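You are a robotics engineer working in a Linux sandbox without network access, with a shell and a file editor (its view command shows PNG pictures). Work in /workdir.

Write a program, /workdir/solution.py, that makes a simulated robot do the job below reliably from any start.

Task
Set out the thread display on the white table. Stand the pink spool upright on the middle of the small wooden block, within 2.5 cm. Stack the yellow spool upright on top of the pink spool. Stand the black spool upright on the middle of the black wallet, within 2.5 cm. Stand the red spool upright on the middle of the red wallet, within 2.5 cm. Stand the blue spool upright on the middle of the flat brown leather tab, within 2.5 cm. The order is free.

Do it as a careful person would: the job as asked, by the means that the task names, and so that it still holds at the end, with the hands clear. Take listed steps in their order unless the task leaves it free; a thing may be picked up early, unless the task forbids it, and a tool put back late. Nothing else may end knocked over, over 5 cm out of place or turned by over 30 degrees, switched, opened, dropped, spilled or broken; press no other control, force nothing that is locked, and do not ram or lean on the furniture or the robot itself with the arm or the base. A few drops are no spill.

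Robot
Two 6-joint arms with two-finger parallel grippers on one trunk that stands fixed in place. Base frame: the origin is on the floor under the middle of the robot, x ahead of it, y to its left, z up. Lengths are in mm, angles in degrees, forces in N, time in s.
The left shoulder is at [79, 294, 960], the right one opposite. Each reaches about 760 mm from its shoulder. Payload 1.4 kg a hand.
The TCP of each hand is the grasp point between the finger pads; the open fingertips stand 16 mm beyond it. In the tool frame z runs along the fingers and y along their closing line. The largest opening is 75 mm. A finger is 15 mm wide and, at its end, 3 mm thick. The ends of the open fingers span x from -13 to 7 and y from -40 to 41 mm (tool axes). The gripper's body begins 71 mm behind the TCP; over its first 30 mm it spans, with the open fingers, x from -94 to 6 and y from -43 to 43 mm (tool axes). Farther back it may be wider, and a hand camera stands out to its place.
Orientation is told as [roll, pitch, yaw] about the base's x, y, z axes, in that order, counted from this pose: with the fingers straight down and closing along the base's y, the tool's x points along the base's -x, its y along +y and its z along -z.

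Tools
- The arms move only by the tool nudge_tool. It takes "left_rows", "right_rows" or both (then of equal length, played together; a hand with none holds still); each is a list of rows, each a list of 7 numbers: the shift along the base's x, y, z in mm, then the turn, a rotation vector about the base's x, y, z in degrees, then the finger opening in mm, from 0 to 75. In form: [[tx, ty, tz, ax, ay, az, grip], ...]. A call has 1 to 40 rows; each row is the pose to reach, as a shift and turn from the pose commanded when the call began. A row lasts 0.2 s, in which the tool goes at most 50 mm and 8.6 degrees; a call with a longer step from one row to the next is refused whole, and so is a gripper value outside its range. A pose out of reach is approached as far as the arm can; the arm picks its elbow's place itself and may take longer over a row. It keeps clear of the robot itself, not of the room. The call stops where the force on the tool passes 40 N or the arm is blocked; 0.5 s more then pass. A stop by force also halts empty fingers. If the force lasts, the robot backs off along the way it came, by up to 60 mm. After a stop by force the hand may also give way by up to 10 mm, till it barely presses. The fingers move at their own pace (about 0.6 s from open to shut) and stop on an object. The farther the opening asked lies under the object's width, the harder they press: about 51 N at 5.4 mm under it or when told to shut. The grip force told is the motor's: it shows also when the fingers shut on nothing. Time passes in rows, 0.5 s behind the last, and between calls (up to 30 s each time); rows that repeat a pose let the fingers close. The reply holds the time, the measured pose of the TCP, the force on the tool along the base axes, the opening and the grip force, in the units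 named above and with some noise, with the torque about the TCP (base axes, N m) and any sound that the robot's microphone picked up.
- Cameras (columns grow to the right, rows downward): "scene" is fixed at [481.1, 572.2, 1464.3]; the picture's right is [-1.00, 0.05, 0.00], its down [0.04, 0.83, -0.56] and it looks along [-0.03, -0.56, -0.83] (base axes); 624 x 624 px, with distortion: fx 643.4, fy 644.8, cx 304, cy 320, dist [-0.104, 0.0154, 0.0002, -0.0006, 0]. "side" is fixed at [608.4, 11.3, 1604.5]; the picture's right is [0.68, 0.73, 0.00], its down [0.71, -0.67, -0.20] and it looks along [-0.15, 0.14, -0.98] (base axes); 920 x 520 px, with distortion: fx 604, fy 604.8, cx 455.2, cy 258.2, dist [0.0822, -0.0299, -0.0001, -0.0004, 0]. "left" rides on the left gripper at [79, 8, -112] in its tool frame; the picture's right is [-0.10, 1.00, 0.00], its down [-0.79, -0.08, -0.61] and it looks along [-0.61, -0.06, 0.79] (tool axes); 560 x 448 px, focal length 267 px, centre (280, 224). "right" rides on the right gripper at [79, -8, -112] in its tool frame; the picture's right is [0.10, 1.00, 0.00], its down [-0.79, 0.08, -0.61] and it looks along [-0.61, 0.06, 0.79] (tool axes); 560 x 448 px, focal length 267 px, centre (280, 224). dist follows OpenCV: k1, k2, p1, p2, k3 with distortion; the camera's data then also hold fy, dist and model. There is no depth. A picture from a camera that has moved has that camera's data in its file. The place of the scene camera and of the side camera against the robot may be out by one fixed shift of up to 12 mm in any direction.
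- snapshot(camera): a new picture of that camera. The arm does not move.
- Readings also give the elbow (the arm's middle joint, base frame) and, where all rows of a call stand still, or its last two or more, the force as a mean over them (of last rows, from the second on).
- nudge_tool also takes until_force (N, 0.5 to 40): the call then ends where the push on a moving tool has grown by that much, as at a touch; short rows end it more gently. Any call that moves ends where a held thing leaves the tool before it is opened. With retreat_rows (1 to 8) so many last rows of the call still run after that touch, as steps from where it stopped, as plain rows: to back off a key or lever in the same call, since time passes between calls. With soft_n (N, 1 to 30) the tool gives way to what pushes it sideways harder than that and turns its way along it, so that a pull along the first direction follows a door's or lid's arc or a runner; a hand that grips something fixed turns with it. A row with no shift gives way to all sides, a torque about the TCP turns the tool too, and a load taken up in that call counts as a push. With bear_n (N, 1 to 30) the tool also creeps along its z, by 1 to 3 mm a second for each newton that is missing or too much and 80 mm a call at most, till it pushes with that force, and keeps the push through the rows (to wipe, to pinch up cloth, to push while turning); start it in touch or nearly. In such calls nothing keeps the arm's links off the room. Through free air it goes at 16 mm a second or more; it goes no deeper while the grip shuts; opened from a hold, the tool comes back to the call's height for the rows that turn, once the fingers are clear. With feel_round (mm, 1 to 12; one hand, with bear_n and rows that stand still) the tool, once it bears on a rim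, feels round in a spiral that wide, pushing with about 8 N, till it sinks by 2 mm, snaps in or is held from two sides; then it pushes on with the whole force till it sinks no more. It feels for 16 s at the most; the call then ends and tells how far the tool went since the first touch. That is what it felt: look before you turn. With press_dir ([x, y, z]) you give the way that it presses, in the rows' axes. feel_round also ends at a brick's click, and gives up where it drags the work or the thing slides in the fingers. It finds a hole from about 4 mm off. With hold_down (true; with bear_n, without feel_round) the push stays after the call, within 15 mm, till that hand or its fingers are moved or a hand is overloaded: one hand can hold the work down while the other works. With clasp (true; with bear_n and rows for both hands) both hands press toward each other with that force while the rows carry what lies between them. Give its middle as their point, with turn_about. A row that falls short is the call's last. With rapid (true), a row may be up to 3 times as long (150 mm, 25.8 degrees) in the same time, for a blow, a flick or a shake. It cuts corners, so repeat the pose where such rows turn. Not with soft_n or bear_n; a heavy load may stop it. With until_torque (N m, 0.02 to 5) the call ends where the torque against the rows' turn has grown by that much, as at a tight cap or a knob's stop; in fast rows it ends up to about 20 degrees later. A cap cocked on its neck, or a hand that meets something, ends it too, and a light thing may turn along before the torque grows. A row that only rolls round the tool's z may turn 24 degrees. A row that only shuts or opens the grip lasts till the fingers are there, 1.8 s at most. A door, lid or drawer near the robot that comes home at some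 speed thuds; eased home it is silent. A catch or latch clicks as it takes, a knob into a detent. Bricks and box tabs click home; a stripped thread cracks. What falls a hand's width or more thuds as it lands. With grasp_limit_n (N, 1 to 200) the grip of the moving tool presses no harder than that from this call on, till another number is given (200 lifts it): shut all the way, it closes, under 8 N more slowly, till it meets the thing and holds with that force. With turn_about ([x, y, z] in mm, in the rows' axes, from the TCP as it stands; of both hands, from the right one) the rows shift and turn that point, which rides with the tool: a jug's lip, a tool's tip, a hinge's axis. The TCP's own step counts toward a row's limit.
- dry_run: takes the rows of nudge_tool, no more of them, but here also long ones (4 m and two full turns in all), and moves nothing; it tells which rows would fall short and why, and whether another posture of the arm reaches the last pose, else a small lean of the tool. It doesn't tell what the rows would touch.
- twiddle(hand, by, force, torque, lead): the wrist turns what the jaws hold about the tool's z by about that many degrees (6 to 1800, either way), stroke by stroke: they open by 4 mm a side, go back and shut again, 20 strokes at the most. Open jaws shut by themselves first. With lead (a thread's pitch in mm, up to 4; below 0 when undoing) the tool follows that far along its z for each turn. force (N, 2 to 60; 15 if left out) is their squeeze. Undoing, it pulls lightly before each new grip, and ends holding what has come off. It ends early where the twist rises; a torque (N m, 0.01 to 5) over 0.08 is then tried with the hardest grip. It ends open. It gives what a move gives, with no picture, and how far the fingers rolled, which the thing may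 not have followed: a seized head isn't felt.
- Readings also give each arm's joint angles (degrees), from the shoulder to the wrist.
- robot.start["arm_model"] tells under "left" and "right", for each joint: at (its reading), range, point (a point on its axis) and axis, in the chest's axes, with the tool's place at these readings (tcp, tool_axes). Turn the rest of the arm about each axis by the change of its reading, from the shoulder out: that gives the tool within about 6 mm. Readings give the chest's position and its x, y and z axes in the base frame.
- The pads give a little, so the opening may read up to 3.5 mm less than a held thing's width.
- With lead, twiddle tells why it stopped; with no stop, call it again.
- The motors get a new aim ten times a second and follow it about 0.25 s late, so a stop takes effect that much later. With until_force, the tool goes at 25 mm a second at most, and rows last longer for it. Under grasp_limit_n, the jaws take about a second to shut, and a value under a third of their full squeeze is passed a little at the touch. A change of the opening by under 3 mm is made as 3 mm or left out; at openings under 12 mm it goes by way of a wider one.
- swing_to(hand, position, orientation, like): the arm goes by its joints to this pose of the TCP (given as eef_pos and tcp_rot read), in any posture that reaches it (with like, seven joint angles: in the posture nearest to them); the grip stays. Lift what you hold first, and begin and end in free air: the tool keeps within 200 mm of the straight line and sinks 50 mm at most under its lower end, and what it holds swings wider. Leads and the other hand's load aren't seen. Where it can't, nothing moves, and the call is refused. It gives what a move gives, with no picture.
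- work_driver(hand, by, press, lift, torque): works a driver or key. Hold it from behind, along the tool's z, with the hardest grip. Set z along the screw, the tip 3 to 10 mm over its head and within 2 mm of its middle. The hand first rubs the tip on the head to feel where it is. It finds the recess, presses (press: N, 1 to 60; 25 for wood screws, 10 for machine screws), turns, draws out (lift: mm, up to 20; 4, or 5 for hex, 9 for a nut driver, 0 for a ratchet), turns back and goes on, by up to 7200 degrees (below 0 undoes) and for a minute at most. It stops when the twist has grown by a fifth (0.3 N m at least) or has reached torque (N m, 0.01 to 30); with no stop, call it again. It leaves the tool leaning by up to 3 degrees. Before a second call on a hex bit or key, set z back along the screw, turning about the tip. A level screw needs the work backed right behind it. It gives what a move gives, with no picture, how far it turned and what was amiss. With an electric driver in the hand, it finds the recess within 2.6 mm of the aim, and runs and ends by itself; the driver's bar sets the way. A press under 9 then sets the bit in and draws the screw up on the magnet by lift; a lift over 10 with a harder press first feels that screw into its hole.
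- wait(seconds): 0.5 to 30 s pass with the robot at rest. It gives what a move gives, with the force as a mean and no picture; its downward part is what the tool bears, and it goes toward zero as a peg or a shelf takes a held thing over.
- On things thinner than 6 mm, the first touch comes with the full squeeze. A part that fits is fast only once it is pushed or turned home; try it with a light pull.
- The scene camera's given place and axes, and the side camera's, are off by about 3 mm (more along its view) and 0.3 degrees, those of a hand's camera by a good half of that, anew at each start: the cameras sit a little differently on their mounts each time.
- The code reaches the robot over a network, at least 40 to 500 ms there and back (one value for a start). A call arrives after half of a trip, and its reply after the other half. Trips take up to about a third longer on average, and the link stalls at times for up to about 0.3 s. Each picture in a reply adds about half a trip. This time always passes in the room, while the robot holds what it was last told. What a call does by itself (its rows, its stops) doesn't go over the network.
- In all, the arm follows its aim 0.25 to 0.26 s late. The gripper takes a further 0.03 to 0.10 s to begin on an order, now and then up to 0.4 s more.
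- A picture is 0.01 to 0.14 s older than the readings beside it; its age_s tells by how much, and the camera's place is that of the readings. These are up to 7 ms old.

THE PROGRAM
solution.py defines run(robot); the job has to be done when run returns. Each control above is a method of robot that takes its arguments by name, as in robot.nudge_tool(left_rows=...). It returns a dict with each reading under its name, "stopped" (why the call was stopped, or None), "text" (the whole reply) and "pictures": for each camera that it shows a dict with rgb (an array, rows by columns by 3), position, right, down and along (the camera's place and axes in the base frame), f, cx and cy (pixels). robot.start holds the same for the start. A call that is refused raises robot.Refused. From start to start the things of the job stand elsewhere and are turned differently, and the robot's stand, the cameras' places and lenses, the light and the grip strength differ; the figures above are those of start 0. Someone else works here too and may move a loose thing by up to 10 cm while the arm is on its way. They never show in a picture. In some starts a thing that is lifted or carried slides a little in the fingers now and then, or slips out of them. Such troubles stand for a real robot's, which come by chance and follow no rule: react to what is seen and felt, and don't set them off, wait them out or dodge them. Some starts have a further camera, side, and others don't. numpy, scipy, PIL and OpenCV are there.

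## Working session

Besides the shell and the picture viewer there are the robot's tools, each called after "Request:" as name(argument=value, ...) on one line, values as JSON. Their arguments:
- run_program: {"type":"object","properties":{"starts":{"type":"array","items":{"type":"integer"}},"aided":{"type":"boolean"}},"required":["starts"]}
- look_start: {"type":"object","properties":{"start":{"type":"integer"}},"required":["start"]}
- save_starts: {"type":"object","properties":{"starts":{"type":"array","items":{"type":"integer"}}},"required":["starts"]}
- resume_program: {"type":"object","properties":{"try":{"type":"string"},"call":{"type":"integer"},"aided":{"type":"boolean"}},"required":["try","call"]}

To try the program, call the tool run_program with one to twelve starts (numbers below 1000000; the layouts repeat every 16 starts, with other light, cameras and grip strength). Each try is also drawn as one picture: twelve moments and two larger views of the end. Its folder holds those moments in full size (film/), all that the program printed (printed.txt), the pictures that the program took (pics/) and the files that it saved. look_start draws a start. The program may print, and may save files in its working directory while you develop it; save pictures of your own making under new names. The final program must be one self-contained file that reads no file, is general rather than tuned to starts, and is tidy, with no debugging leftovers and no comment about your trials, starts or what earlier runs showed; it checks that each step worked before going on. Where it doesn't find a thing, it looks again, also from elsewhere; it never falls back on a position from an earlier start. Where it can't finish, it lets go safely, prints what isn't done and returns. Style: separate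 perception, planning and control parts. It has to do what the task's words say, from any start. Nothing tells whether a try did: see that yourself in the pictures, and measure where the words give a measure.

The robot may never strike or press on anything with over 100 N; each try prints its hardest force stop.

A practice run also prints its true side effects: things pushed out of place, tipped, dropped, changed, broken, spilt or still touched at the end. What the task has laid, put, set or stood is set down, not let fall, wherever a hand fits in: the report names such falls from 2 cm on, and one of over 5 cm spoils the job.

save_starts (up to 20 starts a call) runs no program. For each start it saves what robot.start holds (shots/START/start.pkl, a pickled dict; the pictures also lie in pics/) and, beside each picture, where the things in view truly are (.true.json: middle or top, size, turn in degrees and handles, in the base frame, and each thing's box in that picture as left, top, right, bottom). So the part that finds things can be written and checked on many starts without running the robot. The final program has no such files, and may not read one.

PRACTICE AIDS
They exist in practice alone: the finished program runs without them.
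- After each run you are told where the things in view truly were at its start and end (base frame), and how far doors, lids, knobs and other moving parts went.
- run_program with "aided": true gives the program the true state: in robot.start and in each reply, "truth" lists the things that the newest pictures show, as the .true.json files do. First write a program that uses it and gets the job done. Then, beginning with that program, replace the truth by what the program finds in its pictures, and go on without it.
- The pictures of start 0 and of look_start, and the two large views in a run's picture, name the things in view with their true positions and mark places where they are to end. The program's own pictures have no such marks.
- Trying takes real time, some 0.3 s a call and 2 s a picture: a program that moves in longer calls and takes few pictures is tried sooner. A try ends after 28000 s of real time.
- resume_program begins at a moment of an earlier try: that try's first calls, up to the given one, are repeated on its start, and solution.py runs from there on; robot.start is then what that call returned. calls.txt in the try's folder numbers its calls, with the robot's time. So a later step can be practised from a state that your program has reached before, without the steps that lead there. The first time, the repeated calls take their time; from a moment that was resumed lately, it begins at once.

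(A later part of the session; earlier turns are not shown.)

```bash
                     borderMode=cv2.BORDER_REPLICATE)


def camera_pose(picture):
    axes = np.array([picture["right"], picture["down"], picture["along"]]).T
    return make_pose(picture["position"], Rotation.from_matrix(axes).as_matrix())


class View:
    """One picture with its camera model. Its pose, colours and hidden parts are set by the World."""

    def __init__(self, camera, picture):
        self.camera, self.raw = camera, picture["rgb"].astype(np.float32)
        self.given = self.pose = camera_pose(picture)
        self.focal = np.array([picture["f"], picture.get("fy", picture["f"])])
        self.centre = np.array([picture["cx"], picture["cy"]]) - 0.5
        self.distortion = picture.get("dist")
        self.size = np.array(self.raw.shape[1::-1])
        self.hidden = np.zeros(self.raw.shape[:2], np.uint8)
        self.joints = self.rgb = self.hsv = None
        self.layers = {}

    @property
    def eye(self):
        return self.pose[:3, 3]

    def depth(self, points):
        return (points - self.eye) @ self.pose[:3, 2]

    def project(self, points):
        local = (points - self.eye) @ self.pose[:3, :3]
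        flat = local[..., :2] / np.maximum(local[..., 2:], 5)
        if self.distortion is not None:
            k1, k2, p1, p2, k3 = self.distortion
            x, y = flat[..., 0], flat[..., 1]
            r2 = np.minimum(x * x + y * y, 1.5)
            gain = 1 + r2 * (k1 + r2 * (k2 + r2 * k3))
            flat = np.stack([x * gain + 2 * p1 * x * y + p2 * (r2 + 2 * x * x),
                             y * gain + 2 * p2 * x * y + p1 * (r2 + 2 * y * y)], -1)
        return flat * self.focal + self.centre

    def slopes(self, points):
        """Pixels moved per mm along each axis, as n x 2 x 3."""
        return np.stack([self.project(points + a / 2) - self.project(points - a / 2)
                         for a in np.eye(3)], -1)

    def at_height(self, pixel, height):
        """The point at that height which shows at the pixel; None if the ray does not get there."""
        aim = np.array(pixel, float)
        for _ in range(4):
            ray = self.pose[:3, :3] @ np.append((aim - self.centre) / self.focal, 1)
            aim += pixel - self.project(self.eye + 100 * ray)
        if ray[2] > -0.05 or height > self.eye[2]:
            return None
        return self.eye + ray * (height - self.eye[2]) / ray[2]

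    def inside(self, pixels):
        return ((pixels >= 1) & (pixels <= self.size - 2)).all(-1)

    def white_level(self):
        """The colour of the lit table top, from the bright part of the area before the robot."""
        spots = corners(np.arange(400, 800, 8), np.arange(-280, 280, 8), [0])
        pixels = self.project(spots)
        pixels = pixels[self.inside(pixels)].astype(int)
        colours = self.raw[pixels[:, 1], pixels[:, 0]] if len(pixels) > 200 else self.raw.reshape(-1, 3)
        brightness = colours.mean(1)
        level = np.percentile(brightness, 90)
        bright = colours[brightness > 0.6 * level]
        bright = bright[bright.max(1) <= max(249, np.percentile(bright.max(1), 10))]
        return level * np.median(bright / bright.mean(1, keepdims=True), axis=0)

    def balance(self, white):
        self.rgb = (self.raw / white).astype(np.float32)
        self.hsv = cv2.cvtColor(cv2.GaussianBlur(self.rgb, (0, 0), 0.7), cv2.COLOR_RGB2HSV)

    def layer(self, paint):
        """How much each pixel looks like the paint, from 0 to 1."""
        if paint not in self.layers:
            hue, saturation, value = cv2.split(self.hsv)
            if paint == "black":
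                likeness = ramp(value, 0.42, 0.30) * ramp(saturation * value, 0.12, 0.07)
            elif paint == "white":
                likeness = ramp(value, 0.28, 0.40) * ramp(saturation, 0.32, 0.18)
            else:
                middle, spread, palest, richest, darkest = PAINTS[paint]
                likeness = (ramp(np.abs((hue - middle + 180) % 360 - 180), 1.25 * spread, 0.8 * spread)
                            * ramp(saturation, 0.85 * palest, 1.15 * palest)
                            * ramp(saturation, 1.1 * richest, 0.9 * richest)
                            * ramp(value, 0.7 * darkest, darkest))
            self.layers[paint] = likeness.astype(np.float32)
        return self.layers[paint]

    def cover(self, mask, points):
        """Marks the picture of a convex body in the mask."""
        if self.depth(points).max() > 15:
            fill_hull(mask, self.project(points))

    def shows(self, name, pose):
        """Whether the thing would lie before the camera and at least partly in the picture."""
        hull = place_points(pose, SHAPES[name].hull)
        pixels = self.project(hull)
        return (self.depth(hull).min() > 25 and (pixels.max(0) > 0).all()
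                and (pixels.min(0) < self.size).all())

    def outline(self, name, pose):
        """The thing's outline as points in space, their pixels, and outward normals in the picture."""
        points, tangents, outward = SHAPES[name].outline(pose[:3, :3].T @ (self.eye - pose[:3, 3]))
        points = place_points(pose, points)
        pixels = self.project(points)
        along, away = (self.project(points + 0.1 * d @ pose[:3, :3].T) - pixels for d in (tangents, outward))
        normals = unit(along)[:, ::-1] * [1, -1]
        return points, pixels, normals * np.sign((normals * away).sum(1, keepdims=True))


def match_region(view, name, pose, hidden, radius):
    """Scores the thing's coloured region at each shift up to radius, as maps of score and share seen."""
    shape = SHAPES[name]
    outline, hull = view.outline(name, pose)[1], view.project(place_points(pose, shape.hull))
    rim = int(np.clip(0.12 * np.ptp(hull, axis=0).min(), 3, 8))
    low = np.floor(np.maximum(hull.min(0), -radius - 60)).astype(int) - rim - 1
    high = np.ceil(np.minimum(hull.max(0), view.size + radius + 60)).astype(int) + rim + 2
    body, painted = np.zeros((2, *(high - low)[::-1]), np.uint8)
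    if isinstance(shape, Spool):
        fill_hull(body, hull - low)
        cv2.fillPoly(painted, [np.round((outline - low) * 8).astype(np.int32)], 1, cv2.LINE_8, 3)
        body |= painted
    else:
        fill_hull(painted, outline - low)
        body = painted
    around = cv2.dilate(body, np.ones((2 * rim + 1,) * 2, np.uint8)) - body
    thinned = cv2.erode(painted, np.ones((3, 3), np.uint8))
    painted, flanges = (thinned if thinned.sum() > 0.4 * painted.sum() else painted), body - painted

    def window(image):
        shift = np.float32([[1, 0, radius - low[0]], [0, 1, radius - low[1]]])
        return cv2.warpAffine(image, shift, tuple(map(int, high - low + 2 * radius)), flags=cv2.INTER_NEAREST)

    visible = window(1 - hidden).astype(np.float32)

    def mean_over(region, paint, if_unseen):
        region = region.astype(np.float32)
        area = cv2.matchTemplate(visible, region, cv2.TM_CCORR)
        total = cv2.matchTemplate(window(view.layer(paint)) * visible, region, cv2.TM_CCORR)
        doubt = 2 + 0.02 * region.sum()
        return (total + doubt * if_unseen) / (area + doubt), area

    inner, area = mean_over(painted, shape.paint, 0.5)
    score = inner - 0.8 * mean_over(around, shape.paint, 0.2)[0]
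    if isinstance(shape, Spool):
        score *= 0.3 + 0.7 * ramp(mean_over(flanges, "white", 0.6)[0], 0.1, 0.6)
    return score, np.clip(area / max(painted.sum(), 90), 0, 1)


def best_shift(view, name, pose, hidden, radius):
    """The shift in the picture at which the thing matches best, and that match."""
    score, seen = match_region(view, name, pose, hidden, radius)
    merit = (score - 0.3) * ramp(seen, 0, 0.6)
    row, column = np.unravel_index(merit.argmax(), merit.shape)
    return np.array([column, row]) - radius, Match(score[row, column], seen[row, column])


def find_edges(view, name, pose, hidden, reach):
    """Seeks the paint's edge across the outline; gives outline points, normals and edge pixels."""
    points, pixels, normals = view.outline(name, pose)
    offsets = np.arange(-reach - 4, reach + 4.1, 0.5)
    probes = pixels[:, None] + offsets[:, None] * normals[:, None]
    sideways = (normals[:, ::-1] * [1, -1])[:, None]
    colour = sum(sample(view.rgb, probes + k * sideways) for k in (-1, 0, 1)) / 3
    paint = sample(view.layer(SHAPES[name].paint), probes)
    blocked = (sample(hidden, probes) > 0) | ~view.inside(probes)
    spots, rows = np.arange(8, len(offsets) - 8), np.arange(len(points))
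    drop = sum(paint[:, spots - k] - paint[:, spots + k] for k in (3, 4, 5, 6)) / 4
    drop *= ~(blocked[:, spots - 4] | blocked[:, spots] | blocked[:, spots + 4])
    sharpness = np.linalg.norm(colour[:, spots + 1] - colour[:, spots - 1], axis=2)
    best = (np.maximum(drop, 0) * np.sqrt(sharpness) * (1 - 0.3 * (offsets[spots] / reach) ** 2)).argmax(1)
    profile = colour[rows[:, None], spots[best, None] + np.arange(-5, 6)]
    inner, contrast = profile[:, :3].mean(1), profile[:, -3:].mean(1) - profile[:, :3].mean(1)
    strength = (contrast ** 2).sum(1) + 1e-9
    beyond = np.clip(((profile[:, 1:-1] - inner[:, None]) * contrast[:, None]).sum(2) / strength[:, None], 0, 1)
    edges = pixels + (offsets[spots[best]] + 0.5 * (4.5 - beyond.sum(1)))[:, None] * normals
    found = (drop[rows, best] > 0.45) & (strength > 0.01)
    return points[found], normals[found], edges[found]


def edge_terms(view, name, pose, hidden, reach):
    """Weighted equations rows @ step = misses for a step of the thing that puts it on its edges."""
    points, normals, edges = find_edges(view, name, pose, hidden, reach)
    misses = ((edges - view.project(points)) * normals).sum(1)
    pull = (normals[:, :, None] * view.slopes(points)).sum(1)
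    noise = 0.45 + SHAPES[name].roughness * view.focal[0] / view.depth(points)
    weights = np.sqrt(min(1, 16 / max(len(points), 1)) / (1 + (misses / np.maximum(noise, reach / 3)) ** 2)) / noise
    return np.hstack([pull, np.cross(points - pose[:3, 3], pull)]) * weights[:, None], misses * weights


def fit_alone(view, name, pose, hidden, freedom, radius):
    """Fits one thing in a view whose pose is taken as known; freedom's columns are its likely steps."""
    shift = best_shift(view, name, pose, hidden, radius)[0]
    rows = view.slopes(middle_of(name, pose)) @ freedom[:3] / 2
    amounts = np.linalg.solve(rows.T @ rows + np.eye(freedom.shape[1]), rows.T @ shift / 2)
    for reach in (8, 6, 4, 3, 2, 2):
        rows, misses = edge_terms(view, name, displaced(pose, freedom @ amounts), hidden, reach)
        rows = rows @ freedom
        amounts = amounts + np.linalg.solve(rows.T @ rows + np.eye(len(amounts)), rows.T @ misses - amounts)
    pose = displaced(pose, freedom @ amounts)
    return pose, best_shift(view, name, pose, hidden, 1)[1] if view.shows(name, pose) else Match(0, 0)


class World:
    """Where things, cameras and hands truly are: one Gaussian estimate, updated picture by picture.

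    It holds the table's height, a correction of each fixed camera, for each arm the errors of its
    joint readings and of its tool, and for each thing a step from the pose where it was first seen.
    """

    JOINT_PLAY = 0.2 * DEGREE

    def __init__(self, start):
        self.chains = {side: Chain(start, side) for side in SIDES}
        self.fixed_cameras = [camera for camera in start["pictures"] if camera not in SIDES]
        spreads = {"table": [20.0]}
        spreads.update({camera: [6] * 3 + [0.3 * DEGREE] * 3 for camera in self.fixed_cameras})
        spreads.update({side: [*np.radians([1, 1.5, 2, 3, 2, 3]), 4, 4, 4, *[DEGREE] * 3] for side in SIDES})
        spreads.update({name: [1] * 6 for name in SHAPES})
        ends = np.cumsum([len(spread) for spread in spreads.values()])
        self.slots = {key: np.arange(end - len(spreads[key]), end) for key, end in zip(spreads, ends)}
        self.mean = np.zeros(ends[-1])
        self.covariance = np.diag(np.concatenate(list(spreads.values())) ** 2)
        self.anchors, self.whites, self.held = {}, {}, {}
        self.joints = {side: chain.zero for side, chain in self.chains.items()}
        self.last_viewed = dict(self.joints)
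        self.play, self.openings = dict.fromkeys(SIDES, 0.0), {}
        self.mounts = {side: np.linalg.inv(read_pose(start, side)) @ camera_pose(start["pictures"][side])
                       for side in SIDES}
        self.clutter = Clutter()
        self.take_readings(start)

    # ---- the hands

    def take_readings(self, reply):
        for side in SIDES:
            self._read_arm(side, read_pose(reply, side))
            self.openings[side] = reply[side + "_grip_width"]

    def _read_arm(self, side, pose):
        joints = self.chains[side].inverse(pose, self.joints[side], limits=False)[0]
        self.play[side] = np.clip(self.play[side] + joints[0] - self.joints[side][0],
                                  -self.JOINT_PLAY, self.JOINT_PLAY)
        self.joints[side] = joints

    def _arm_errors(self, side, state):
        """Joint errors, and the transforms that go before and after the chain to give the true tool."""
        errors = state[self.slots[side]]
        return (errors[:6] - self.play[side] * np.eye(6)[0],
                make_pose(-(TABLE_GUESS + state[0]) * UP), displaced(np.eye(4), errors[6:]))

    def tool(self, side, joints=None, state=None):
        """The tool's true pose at these joint readings, by default the present ones."""
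        offsets, before, after = self._arm_errors(side, self.mean if state is None else state)
        return before @ self.chains[side].forward((self.joints[side] if joints is None else joints) + offsets)[0] @ after

    def joints_for(self, side, poses, seed=None):
        """The joint readings that put the tool truly at the poses, and by how much they fall short."""
        offsets, before, after = self._arm_errors(side, self.mean)
        chain = self.chains[side]
        joints, short = chain.inverse(np.linalg.inv(before) @ poses @ np.linalg.inv(after),
                                      (self.joints[side] if seed is None else seed) + offsets)
        return joints - offsets, short

    def links(self, side, joints):
        """Shoulder, elbow and wrist of an arm."""
        offsets, before, _ = self._arm_errors(side, self.mean)
        return self.chains[side].forward(joints + offsets)[1][..., 1:4, :] + before[:3, 3]

    # ---- the things

    def pose(self, name):
        return displaced(self.anchors[name], self.mean[self.slots[name]])

    def poses(self):
        return {name: self.pose(name) for name in self.anchors}

    def put(self, name, pose, spread):
        """Starts a thing afresh, resting at about this pose."""
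        slot = self.slots[name]
        self.anchors[name], self.mean[slot] = pose, 0
        self.covariance[slot], self.covariance[:, slot] = 0, 0
        on_table = place_points(pose, SHAPES[name].hull)[:, 2].min() < 1
        rise, lean = (0.2, 0.2 * DEGREE) if on_table else (1.0, 1.5 * DEGREE)
        self.covariance[slot, slot] = np.square([spread, spread, rise, lean, lean, spread * DEGREE])

    def forget(self, name):
        self.anchors.pop(name, None)

    def loosen(self, name, spread):
        """Allows that a thing has shifted a little since it was last seen."""
        slot = self.slots[name][[0, 1, 5]]
        self.covariance[slot, slot] += np.square([spread, spread, spread * DEGREE])

    def surface_at(self, point, but=None):
        """The height of, and the thing with, the highest level top over a spot; None is the table."""
        tops = [(0.0, None)]
        for name, pose in self.poses().items():
            shape = SHAPES[name]
            local = place_points(np.linalg.inv(pose), np.array([[*point[:2], middle_of(name, pose)[2]]]))
            if name != but and tilt(pose) < 15 * DEGREE and shape.distance(local)[0] < 0:
                tops.append((pose[2, 3] + shape.height, name))
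        return max(tops, key=lambda top: top[0])

    # ---- the pictures

    def view(self, camera, picture):
        """Prepares a picture: camera pose, colour balance and the parts hidden by the robot."""
        view = View(camera, picture)
        if camera in SIDES:
            self._read_arm(camera, view.given @ np.linalg.inv(self.mounts[camera]))
            view.joints = self.joints[camera]
            moved = np.abs(view.joints - self.last_viewed[camera])
            self.last_viewed[camera] = view.joints
            drift = np.concatenate([np.minimum(0.5 * moved, 0.12 * DEGREE) + 0.006 * moved,
                                    [0.2 + 0.6 * moved.max()] * 3, [0.05 * DEGREE] * 3])
            self.covariance[self.slots[camera], self.slots[camera]] += drift ** 2
        view.pose = self._camera(view, self.mean)
        if camera not in self.whites:
            self.whites[camera] = view.white_level()
        view.balance(self.whites[camera])
        for side in SIDES:
            self._hide_arm(view, side)
        return view

    def _hide_arm(self, view, side):
        tool, parts = self.tool(side), hand_parts(side, self.openings[side])
        own = side == view.camera
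        margin = corners(*[[-1.2, 1.2] if own else [-7, 7]] * 3)
        for part in parts[:4] if own else parts:
            view.cover(view.hidden, place_points(tool, (part[:, None] + margin).reshape(-1, 3)))
        if not own:
            links = self.links(side, self.joints[side])
            for ends in (links[:2], links[1:]):
                view.cover(view.hidden, (ends[:, None] + corners(*[[-38, 38]] * 3)).reshape(-1, 3))
            if side in self.held:
                self._hide_load(view, side)

    def _hide_load(self, view, side):
        name, in_hand = self.held[side]
        hull = (SHAPES[name].hull[:, None] + corners(*[[-1, 1]] * 3)).reshape(-1, 3)
        view.cover(view.hidden, place_points(self.tool(side) @ in_hand, hull))

    def _camera(self, view, state):
        if view.camera in SIDES:
            return self.tool(view.camera, view.joints, state) @ self.mounts[view.camera]
        return raised(displaced(view.given, state[self.slots[view.camera]]), -TABLE_GUESS - state[0])

    def _camera_slopes(self, view):
        """The camera's step for each element of the state, as 6 x n."""
        slopes = np.zeros((6, len(self.mean)))
        for k in [0, *self.slots[view.camera]]:
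            moved = self._camera(view, self.mean + 1e-4 * (np.arange(len(self.mean)) == k))
            slopes[:, k] = displacement(view.pose, moved) / 1e-4
        return slopes

    def _in_state(self, view, name, rows, camera_slopes):
        """Turns rows on a thing's step into rows on the state, in which the camera moves too."""
        lever = np.cross(self.pose(name)[:3, 3] - view.eye, rows[:, :3])
        result = -np.hstack([rows[:, :3], rows[:, 3:] + lever]) @ camera_slopes
        result[:, self.slots[name]] += rows
        return result

    def hidden_for(self, view, name, pose):
        """Pixels that tell nothing about a thing: what stands before it, or behind it in its colour."""
        hidden, alike, own = view.hidden.copy(), np.zeros_like(view.hidden), np.zeros_like(view.hidden)
        hull = place_points(pose, SHAPES[name].hull)
        for other, other_pose in self.poses().items():
            if other == name:
                continue
            other_hull = place_points(other_pose, SHAPES[other].hull)
            below = other_hull[:, 2].max() < hull[:, 2].min() + 4
            above = other_hull[:, 2].min() > hull[:, 2].max() - 4
            nearer = (np.linalg.norm((middle_of(other, other_pose) - view.eye)[:2])
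                      < np.linalg.norm((middle_of(name, pose) - view.eye)[:2]))
            if not below and (above or nearer):
                view.cover(hidden, other_hull)
            elif SHAPES[other].paint == SHAPES[name].paint:
                view.cover(alike, other_hull)
        view.cover(own, hull)
        return hidden | (alike & (1 - cv2.dilate(own, np.ones((3, 3), np.uint8))))

    def match(self, view, name, pose, radius=1):
        if not view.shows(name, pose):
            return Match(0, 0)
        return best_shift(view, name, pose, self.hidden_for(view, name, pose), radius)[1]

    def absorb(self, view):
        """Updates the estimate from a view; gives for each known thing how well it matches there."""
        prior = self.mean.copy()
        view.pose = self._camera(view, prior)
        names = [name for name, pose in self.poses().items() if view.shows(name, pose)]
        while True:
            self.mean = prior.copy()
            view.pose = self._camera(view, prior)
            information = self._align(view, names, prior)
            matches = {name: self.match(view, name, pose) for name, pose in self.poses().items()}
            doubtful = [name for name in names if matches[name].score < GOOD_MATCH and matches[name].seen > 0.15]
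            if not doubtful:
                self.covariance = np.linalg.inv(information)
                self.covariance = (self.covariance + self.covariance.T) / 2
                return matches
            names = [name for name in names if name not in doubtful]

    def _align(self, view, names, prior):
        """Moves the mean till the named things lie on their edges; gives the information matrix."""
        information = prior_information = np.linalg.inv(self.covariance)
        if not names:
            return information
        camera_slopes = self._camera_slopes(view)

        def solve(rows, misses):
            normal = rows.T @ rows + prior_information
            self.mean = self.mean + np.linalg.solve(normal, rows.T @ misses - prior_information @ (self.mean - prior))
            view.pose = self._camera(view, self.mean)
            return normal

        rows = [self._in_state(view, name, np.hstack([view.slopes(middle_of(name, self.pose(name))),
                                                      np.zeros((2, 3))]), camera_slopes) for name in names]
        spread = np.median([np.sqrt(np.trace(r @ self.covariance @ r.T)) for r in rows])
        radius = int(np.clip(2.5 * spread + 4, 6, 50))
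        merit = 0
        for name in names:
            pose = self.pose(name)
            score, seen = match_region(view, name, pose, self.hidden_for(view, name, pose), radius)
            merit = merit + np.maximum(score, 0) * seen
        merit = cv2.GaussianBlur(merit, (0, 0), 0.5 + radius / 25)
        shift = np.array(np.unravel_index(merit.argmax(), merit.shape))[::-1] - radius
        solve(np.vstack(rows) / 4, np.tile(shift, len(names)) / 4)
        for round_, reach in enumerate((12, 12, 9, 7, 5, 3, 2, 2)):
            if round_ % 3 == 0:
                camera_slopes = self._camera_slopes(view)
                hidden = {name: self.hidden_for(view, name, self.pose(name)) for name in names}
            terms = [(name, *edge_terms(view, name, self.pose(name), hidden[name], min(reach, radius)))
                     for name in names]
            information = solve(np.vstack([self._in_state(view, name, rows, camera_slopes) for name, rows, _ in terms]),
                                np.concatenate([misses for _, _, misses in terms]))
        return information

    def see_load(self, view):
        """Measures how the spool sits in the hand that took this view; gives whether it is there."""
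        name, in_hand = self.held[view.camera]
        tool = self.tool(view.camera)
        pose, axes = tool @ in_hand, tool[:3, :3]
        pivot = np.cross(axes[:, 1], pose[:3, 3] - tool[:3, 3])
        freedom = np.vstack([np.column_stack([axes * [4, 1.5, 4], 4 * DEGREE * pivot, np.zeros((3, 2))]),
                             np.column_stack([np.zeros((3, 3)), 4 * DEGREE * axes[:, 1], DEGREE * axes[:, ::2]])])
        pose, match = fit_alone(view, name, pose, view.hidden, freedom, 20)
        if match.score > 0.4:
            self.held[view.camera] = name, np.linalg.inv(tool) @ pose
        self._hide_load(view, view.camera)
        return match.score > 0.4

    def candidates(self, view, name):
        """The poses at which the thing matches best anywhere in the work area of this view."""
        shape, tile = SHAPES[name], 64
        area, taken = np.zeros_like(view.hidden), view.hidden.copy()
        spots = corners(*[np.linspace(*ends, 12) for ends in WORK_AREA.T], [0, 100])
        view.cover(area, spots[view.depth(spots) > 50])
        levels = {0.0}
        if isinstance(shape, Spool):
            levels |= {round(pose[2, 3] + SHAPES[other].height) for other, pose in self.poses().items()
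                       if other != name and (other not in GOALS or other == GOALS[name])}
        painted = (view.layer(shape.paint) > 0.5) & (area > taken)
        found = []
        for top, left in itertools.product(range(0, view.size[1], tile), range(0, view.size[0], tile)):
            rows, columns = np.nonzero(painted[top:top + tile, left:left + tile])
            if len(rows) < (12 if isinstance(shape, Spool) else 80):
                continue
            pixel = np.array([left + columns.mean(), top + rows.mean()])
            for level, posture in itertools.product(levels, shape.postures()):
                height = level + middle_of(name, posture)[2]
                spot = view.at_height(pixel, height)
                if spot is None or not in_work_area(spot, 60) or not self._near_level(spot, level, name):
                    continue
                pose = make_pose([*spot[:2], level]) @ posture
                if not view.shows(name, pose):
                    continue
                shift, match = best_shift(view, name, pose, view.hidden, tile // 2 + 8)
                spot = view.at_height(pixel + shift, height)
                if (match.score > 0.3 and spot is not None and in_work_area(spot)
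                        and self._rests_at(spot, level, name)):
                    found.append((match.score * ramp(match.seen, 0, 0.6), make_pose([*spot[:2], level]) @ posture))
        chosen = []
        for _, pose in sorted(found, key=lambda entry: -entry[0]):
            if len(chosen) < 4 and not any(np.linalg.norm(middle_of(name, pose) - middle_of(name, other)) < 30
                                           and abs(tilt(pose) - tilt(other)) < 0.5 for other in chosen):
                chosen.append(pose)
        freedom = np.diag([8, 8, 0, 0, 0, 10 * DEGREE])[:, [0, 1, 5]]
        return [fit_alone(view, name, pose, self.hidden_for(view, name, pose), freedom, 6)[0]
                for pose in chosen if view.shows(name, pose)]

    def _near_level(self, spot, level, name):
        """Whether the table, or a top near the spot, has that height."""
        return level == 0 or any(abs(pose[2, 3] + SHAPES[other].height - level) < 1
                                 and np.linalg.norm(pose[:2, 3] - spot[:2]) < 130
                                 for other, pose in self.poses().items() if other != name)

    def _rests_at(self, spot, level, name):
        return name not in GOALS or abs(self.surface_at(spot, but=name)[0] - level) < 5

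    def search(self, name, views):
        """Looks for a thing all over the views and takes the pose that they support best, if any."""
        self.forget(name)
        best, best_support = None, 0.1
        for pose in [pose for view in views for pose in self.candidates(view, name)]:
            matches = [self.match(view, name, pose, self._tolerance(view, pose)) for view in views]
            if support(matches) > best_support:
                best, best_support = pose, support(matches)
        if best is not None:
            self.put(name, best, 6)

    def _tolerance(self, view, pose):
        """By how many pixels a thing may be off in a view through the camera's own uncertainty."""
        slopes = view.slopes(pose[:3, 3])
        rows = np.hstack([slopes, np.cross(pose[:3, 3] - view.eye, slopes)]) @ self._camera_slopes(view)
        return int(np.clip(3 + np.sqrt(np.trace(rows @ self.covariance @ rows.T)), 4, 20))

    def survey(self, views):
        """Checks all things against the views and searches for those that are not where they were."""
        carried = [name for name, _ in self.held.values()]
        if not self.anchors:
            for name in SHAPES:
                self.search(name, [view for view in views if view.camera not in SIDES])
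        for name in self.anchors:
            self.loosen(name, 3)
        for _ in range(2):
            matches = [self.absorb(view) for view in views]
            lost = [name for name in SHAPES if name not in carried and (
                name not in self.anchors or support([match[name] for match in matches]) < 0.1)]
            for name in lost:
                self.forget(name)
            for name in lost:
                self.search(name, views)
            if not any(name in self.anchors for name in lost):
                break
        self.clutter.update(views, self.poses())


def support(matches):
    """The weight of evidence for a pose from its matches in several views."""
    return sum((match.score - GOOD_MATCH) * ramp(match.seen, 0.15, 0.7) for match in matches)


def in_work_area(point, margin=0):
    return ((point[:2] > WORK_AREA[0] - margin) & (point[:2] < WORK_AREA[1] + margin)).all()


def read_pose(reply, side):
    """The tool's pose in the base frame as the motors tell it."""
    axes = Rotation.from_euler("xyz", reply[side + "_tcp_rot"], degrees=True).as_matrix()
    return make_pose(reply[side + "_eef_pos"], axes @ FINGERS_DOWN)


class Clutter:
    """A map of the table top: where it is bare, and where unknown things stand."""

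    CELL, HEIGHT = 4.0, 95.0

    def __init__(self):
        xs, ys = (np.arange(*ends, self.CELL) for ends in WORK_AREA.T)
        self.spots = corners(xs, ys, [0]).reshape(len(xs), len(ys), 3)
        self.gaps = np.full(self.spots.shape[:2], 1000, np.float32)
        self.inland = np.zeros(self.spots.shape[:2], np.float32)

    def update(self, views, poses):
        bare, covered = np.zeros((2, *self.gaps.shape), bool)
        for view in views:
            known = view.hidden.copy()
            for name, pose in poses.items():
                view.cover(known, place_points(pose, SHAPES[name].hull))
            pixels = view.project(self.spots)
            seen = view.inside(pixels) & (view.depth(self.spots) > 50) & (sample(known, pixels) == 0)
            table = sample(self._table_pixels(view), pixels) > 0
            bare |= seen & table
            covered |= seen & ~table
        for name, pose in poses.items():
            bare |= SHAPES[name].distance(place_points(np.linalg.inv(pose), self.spots + UP)) < 12
        bare = cv2.morphologyEx(bare.astype(np.uint8), cv2.MORPH_OPEN, np.ones((3, 3), np.uint8))
        top = np.zeros_like(bare)
        if bare.any():
            fill_hull(top, np.argwhere(bare)[:, ::-1])
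        self.inland = self.CELL * cv2.distanceTransform(top, cv2.DIST_L2, 5)
        blocked = (covered & (bare == 0) & (self.inland > 6)).astype(np.uint8)
        blocked = cv2.morphologyEx(blocked, cv2.MORPH_OPEN, np.ones((5, 5), np.uint8))
        self.gaps = np.minimum(self.CELL * cv2.distanceTransform(1 - blocked, cv2.DIST_L2, 5), 1000)

    @staticmethod
    def _table_pixels(view):
        """Pale, smooth regions that reach the brightness of the white top somewhere."""
        _, saturation, value = cv2.split(cv2.cvtColor(cv2.GaussianBlur(view.rgb, (0, 0), 1.2), cv2.COLOR_RGB2HSV))
        slope = np.hypot(*np.gradient(np.log(value + 0.02)))
        smooth = ((saturation < 0.2) & (value > 0.4) & (slope < 0.03)).astype(np.uint8)
        count, labels = cv2.connectedComponents(smooth, connectivity=4)
        white = np.bincount(labels[value > 0.85], minlength=count) > 150
        white[0] = False
        return cv2.dilate(white[labels].astype(np.uint8), np.ones((5, 5), np.uint8))

    def _look_up(self, layer, points):
        cells = np.round((points[..., :2] - WORK_AREA[0]) / self.CELL).astype(int)
        cells = np.clip(cells, 0, np.array(layer.shape) - 1)
        return layer[cells[..., 0], cells[..., 1]]

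    def distance(self, points):
        return np.hypot(self._look_up(self.gaps, points), np.maximum(points[..., 2] - self.HEIGHT, 0))

    def from_edge(self, points):
        return self._look_up(self.inland, points)


E
cat > t1.py <<'E'
import sys,time,pickle,importlib,numpy as np,cv2
src=open('p1_base.py').read()+open('p2_perc.py').read()
open('/tmp/perc_only.py','w').write(src); sys.path.insert(0,'/tmp')
from perc_only import *
import data
from mont import mont
NAME={'block':'wooden block','tab':'leather tab',**{c:c+' spool' for c in ['blue','yellow','pink','red','black']}}
np.set_printoptions(suppress=True,precision=1,linewidth=200)
ims=[]
drop=sys.argv[1].split(',') 
for i in map(int,sys.argv[2:]):
    st=data.start(i)
    for d in drop: st['pictures'].pop(d,None)
    t=time.time();w=World(st);views=[w.view(c,p) for c,p in sorted(st['pictures'].items(),key=lambda x:x[0] in SIDES)]
    w.survey(views);tr={NAME.get(k,k):v for k,v in data.truth(i).items()}
    e={k:(w.pose(k)[:2,3]-v['centre'][:2]) for k,v in tr.items() if k in w.anchors};m=np.median(list(e.values()),0)
    print(i,'%.1fs'%(time.time()-t),'table',w.mean[0].round(1),'shift',m,'worst',max((np.linalg.norm(v-m).round(1),k) for k,v in e.items()),'missing',[k for k in tr if k not in e],[k for k in e if tilt(w.pose(k))>.1])
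    print('     ',' | '.join(k[:7]+' '+' '.join('%d/%d'%tuple(int(9.99*max(0,x)) for x in w.match(v,k,w.pose(k))) for v in views) for k in e))
    c=w.clutter;im=np.dstack([(c.inland>0)*120,(c.gaps==0)*255,(c.gaps==0)*0]).astype(np.uint8)
    for k,p in w.poses().items():
        fill_hull(tmp:=np.zeros(im.shape[:2],np.uint8),((place_points(p,SHAPES[k].hull)[:,:2]-WORK_AREA[0])/4)[:,::-1]);im[tmp>0]=(0,0,255)
    ims.append(im)
mont(ims,'/tmp/m.png',390,5)
E
python3 t1.py none $(seq 0 19)
```

```text
0 26.2s table -2.9 shift [  4.3 -10.9] worst (np.float64(199.8), 'red spool') missing [] ['black spool', 'red spool']
      wooden  9/9 8/9 8/7 9/7 | pink sp 9/9 9/5 9/9 9/9 | yellow  8/9 0/9 8/8 7/9 | black s 3/9 8/9 9/7 3/9 | red spo 1/9 5/9 8/9 3/0 | blue sp 8/9 0/9 7/9 8/9 | black w 9/8 9/8 7/2 8/8 | red wal 9/8 9/8 7/9 4/0 | leather 8/9 9/9 9/9 8/8
1 25.8s table -7.2 shift [-0.2  3.1] worst (np.float64(177.0), 'red spool') missing [] ['black spool', 'red spool']
      wooden  8/9 8/9 8/5 9/9 | pink sp 9/9 9/7 9/9 9/9 | yellow  8/9 0/4 9/9 8/9 | black s 1/9 6/9 9/9 1/9 | red spo 9/9 4/9 3/9 3/0 | blue sp 8/9 0/9 9/9 8/9 | black w 9/7 9/8 9/5 9/8 | red wal 9/8 9/8 9/9 4/0 | leather 9/9 9/9 9/9 8/9
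2 17.8s table -7.7 shift [-2.2 -4.3] worst (np.float64(164.6), 'red spool') missing [] []
      wooden  8/9 7/9 9/2 9/5 | pink sp 9/9 9/5 9/9 8/9 | yellow  8/9 3/5 8/9 7/9 | black s 9/9 0/6 9/9 8/9 | red spo 8/9 8/8 2/9 3/0 | blue sp 9/9 7/7 9/9 9/9 | black w 9/9 9/9 9/9 9/9 | red wal 9/8 9/9 9/9 9/6 | leather 9/9 9/9 8/9 8/8
3 27.0s table -8.6 shift [ 5.4 -1.8] worst (np.float64(189.9), 'black spool') missing [] ['black spool', 'red spool']
      wooden  8/9 9/9 8/9 8/9 | pink sp 9/9 2/7 9/9 9/9 | yellow  8/9 0/5 8/9 7/9 | black s 0/9 3/9 9/8 3/4 | red spo 4/9 8/9 1/9 3/0 | blue sp 9/9 0/6 7/9 8/9 | black w 9/9 9/8 8/0 9/8 | red wal 9/8 9/8 9/6 3/0 | leather 8/9 9/9 8/9 8/8
4 18.1s table -5.3 shift [ 4.  -7.3] worst (np.float64(162.2), 'black spool') missing [] ['black spool']
      wooden  7/9 8/8 8/9 9/6 | pink sp 9/9 0/6 9/9 9/9 | yellow  9/9 0/3 8/9 7/9 | black s 9/9 5/8 4/0 2/9 | red spo 9/9 6/9 2/9 3/0 | blue sp 8/9 0/3 8/9 8/9 | black w 9/7 9/9 7/0 9/9 | red wal 9/8 9/9 8/9 4/0 | leather 9/9 9/9 9/9 8/9
5 21.1s table -2.6 shift [5.6 1.1] worst (np.float64(78.6), 'red spool') missing [] []
      wooden  8/9 7/9 8/9 8/9 | pink sp 9/8 9/8 9/9 9/9 | yellow  8/9 1/8 7/9 8/9 | black s 9/9 6/5 9/9 4/0 | red spo 9/9 5/5 0/9 5/3 | blue sp 9/9 5/9 7/9 9/9 | black w 9/9 8/9 6/0 9/6 | red wal 9/8 9/9 9/6 7/0 | leather 9/9 8/9 8/9 8/7
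6 24.1s table -4.2 shift [-2.5 -5.8] worst (np.float64(165.7), 'red spool') missing [] ['red spool']
      wooden  9/9 6/9 8/9 9/5 | pink sp 9/9 9/7 9/9 9/9 | yellow  9/9 2/7 7/9 8/9 | black s 9/9 3/9 9/9 8/9 | red spo 2/9 4/9 2/9 9/7 | blue sp 9/9 3/9 7/9 9/9 | black w 9/8 9/9 3/0 9/9 | red wal 9/7 9/8 9/8 8/1 | leather 8/5 8/9 8/9 8/8
7 28.8s table -9.7 shift [-0.3 10.1] worst (np.float64(145.3), 'black spool') missing [] ['red spool']
      wooden  8/9 8/9 8/7 9/8 | pink sp 9/9 0/3 9/9 9/9 | yellow  8/9 0/3 8/9 8/9 | black s 3/9 2/5 5/3 9/9 | red spo 9/9 2/9 3/9 3/0 | blue sp 8/9 0/6 9/9 9/9 | black w 9/9 9/8 9/7 9/8 | red wal 9/8 9/9 9/8 4/0 | leather 9/9 8/9 8/9 8/9
8 26.1s table -3.4 shift [-8.4 -3.6] worst (np.float64(106.0), 'red spool') missing [] ['red spool']
      wooden  9/9 9/9 8/6 9/4 | pink sp 9/9 6/5 9/9 9/9 | yellow  6/9 1/9 7/9 9/9 | black s 8/9 4/9 9/9 9/9 | red spo 0/4 5/9 7/9 9/9 | blue sp 8/9 5/9 7/9 0/0 | black w 6/9 9/9 9/8 8/3 | red wal 5/9 9/9 9/8 9/8 | leather 9/9 9/9 8/9 0/0
9 22.2s table -3.3 shift [2.3 9.2] worst (np.float64(180.9), 'red spool') missing [] ['red spool']
      wooden  8/9 8/9 8/4 9/9 | pink sp 9/9 8/9 9/9 9/9 | yellow  9/9 2/8 8/9 9/9 | black s 9/9 0/9 8/9 3/0 | red spo 9/9 2/9 2/9 3/0 | blue sp 9/9 6/9 9/9 9/9 | black w 9/9 5/9 9/9 9/8 | red wal 9/8 8/9 9/9 3/0 | leather 9/9 8/9 9/9 8/8
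10 21.6s table -3.2 shift [3.8 7.4] worst (np.float64(183.2), 'red spool') missing [] ['red spool']
      wooden  8/9 9/9 8/5 9/9 | pink sp 9/9 9/9 9/9 9/9 | yellow  8/9 4/9 8/9 8/4 | black s 9/9 3/9 9/9 9/9 | red spo 4/9 8/9 4/9 3/0 | blue sp 8/9 3/6 8/9 9/9 | black w 9/9 9/9 9/9 9/9 | red wal 9/8 9/8 9/9 3/0 | leather 9/9 9/9 9/9 8/9
11 28.9s table -5.9 shift [ 0.  -2.9] worst (np.float64(237.3), 'red spool') missing [] ['red spool']
      wooden  2/9 8/9 8/4 9/9 | pink sp 9/9 9/7 9/9 9/9 | yellow  8/9 0/5 7/9 7/9 | black s 8/9 1/9 9/5 7/9 | red spo 2/9 7/9 6/9 3/0 | blue sp 9/9 0/4 6/9 8/9 | black w 4/9 8/9 8/9 9/9 | red wal 9/8 8/8 8/9 3/0 | leather 9/9 9/9 9/9 7/9
12 39.2s table -6.7 shift [-7.6  5.6] worst (np.float64(192.0), 'red spool') missing [] ['black spool', 'red spool']
      wooden  7/9 8/9 8/9 9/8 | pink sp 9/9 7/6 9/9 9/9 | yellow  8/9 0/9 8/9 9/9 | black s 2/9 9/9 3/9 3/5 | red spo 9/9 4/9 1/9 3/0 | blue sp 8/9 0/7 7/9 9/9 | black w 9/7 8/8 9/3 9/7 | red wal 9/8 9/8 9/9 6/0 | leather 9/9 9/3 9/9 9/9
13 15.5s table -9.6 shift [-5.5  2.8] worst (np.float64(151.0), 'black spool') missing ['pink spool', 'yellow spool', 'blue spool'] []
      wooden  8/9 9/9 8/9 0/9 | black s 9/9 8/8 3/0 8/9 | red spo 9/9 9/9 2/9 8/9 | black w 9/8 9/9 4/0 0/6 | red wal 9/9 9/9 9/9 0/7 | leather 9/9 9/7 9/9 0/0
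14 27.2s table -11.1 shift [4.8 7.4] worst (np.float64(184.5), 'black spool') missing [] ['black spool', 'red spool']
      wooden  8/9 7/9 9/8 9/6 | pink sp 9/9 9/5 9/9 9/9 | yellow  8/9 1/5 7/9 6/9 | black s 0/9 5/9 9/7 3/9 | red spo 0/9 4/9 2/9 7/7 | blue sp 8/9 0/5 8/9 8/9 | black w 9/6 8/8 8/1 9/8 | red wal 9/9 9/8 9/8 4/0 | leather 9/9 8/9 9/9 8/9
15 34.5s table -6.7 shift [-3.6  3.3] worst (np.float64(216.8), 'red spool') missing [] ['black spool', 'red spool']
      wooden  8/9 7/9 9/8 8/9 | pink sp 9/9 9/5 9/9 9/9 | yellow  7/9 1/5 7/9 8/9 | black s 0/4 3/9 3/0 9/9 | red spo 1/9 7/9 1/9 3/0 | blue sp 9/9 7/8 9/9 9/9 | black w 9/9 9/9 9/7 9/7 | red wal 9/8 9/8 9/9 4/0 | leather 9/9 9/9 9/9 8/7
16 38.5s table -3.8 shift [-8.6 -2.8] worst (np.float64(191.0), 'black spool') missing [] ['red spool']
      wooden  8/9 9/9 8/8 9/7 | pink sp 9/9 6/9 9/9 9/9 | yellow  8/9 0/2 8/9 8/9 | black s 5/9 8/9 3/0 0/8 | red spo 1/9 8/9 3/9 3/0 | blue sp 8/9 0/5 8/9 9/9 | black w 4/8 9/9 8/1 8/9 | red wal 7/8 9/8 9/8 4/0 | leather 8/9 9/9 8/9 8/8
17 27.6s table -2.1 shift [-0.2 -6.6] worst (np.float64(2.7), 'black wallet') missing [] []
      wooden  4/9 9/9 8/9 9/6 | pink sp 9/9 9/9 9/9 9/9 | yellow  8/9 3/8 8/9 8/9 | black s 9/9 5/5 9/9 8/9 | red spo 9/9 0/9 8/9 9/9 | blue sp 8/9 0/8 5/9 8/9 | black w 3/9 8/9 4/0 9/9 | red wal 9/9 9/9 9/9 4/0 | leather 9/8 9/9 9/9 9/9
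18 34.3s table -3.1 shift [5.9 5.6] worst (np.float64(185.2), 'black spool') missing [] ['red spool']
      wooden  8/9 7/8 8/3 9/9 | pink sp 9/9 3/0 9/9 9/9 | yellow  8/9 0/8 8/9 8/9 | black s 9/9 8/9 2/9 0/9 | red spo 9/9 2/9 1/9 3/0 | blue sp 9/9 6/7 9/9 9/9 | black w 9/8 9/9 9/9 9/7 | red wal 9/8 9/9 9/9 4/0 | leather 9/9 9/9 8/9 8/6
19 28.2s table -7.8 shift [-6.  -0.8] worst (np.float64(144.1), 'red spool') missing [] ['red spool']
      wooden  6/9 9/9 8/9 9/9 | pink sp 9/9 2/7 9/9 9/9 | yellow  8/9 0/8 8/9 7/9 | black s 9/9 0/3 9/9 8/9 | red spo 9/9 2/9 4/9 0/1 | blue sp 8/9 0/4 7/9 9/9 | black w 9/9 9/9 4/0 8/7 | red wal 8/8 9/9 9/8 4/0 | leather 9/9 9/9 9/9 8/7
```

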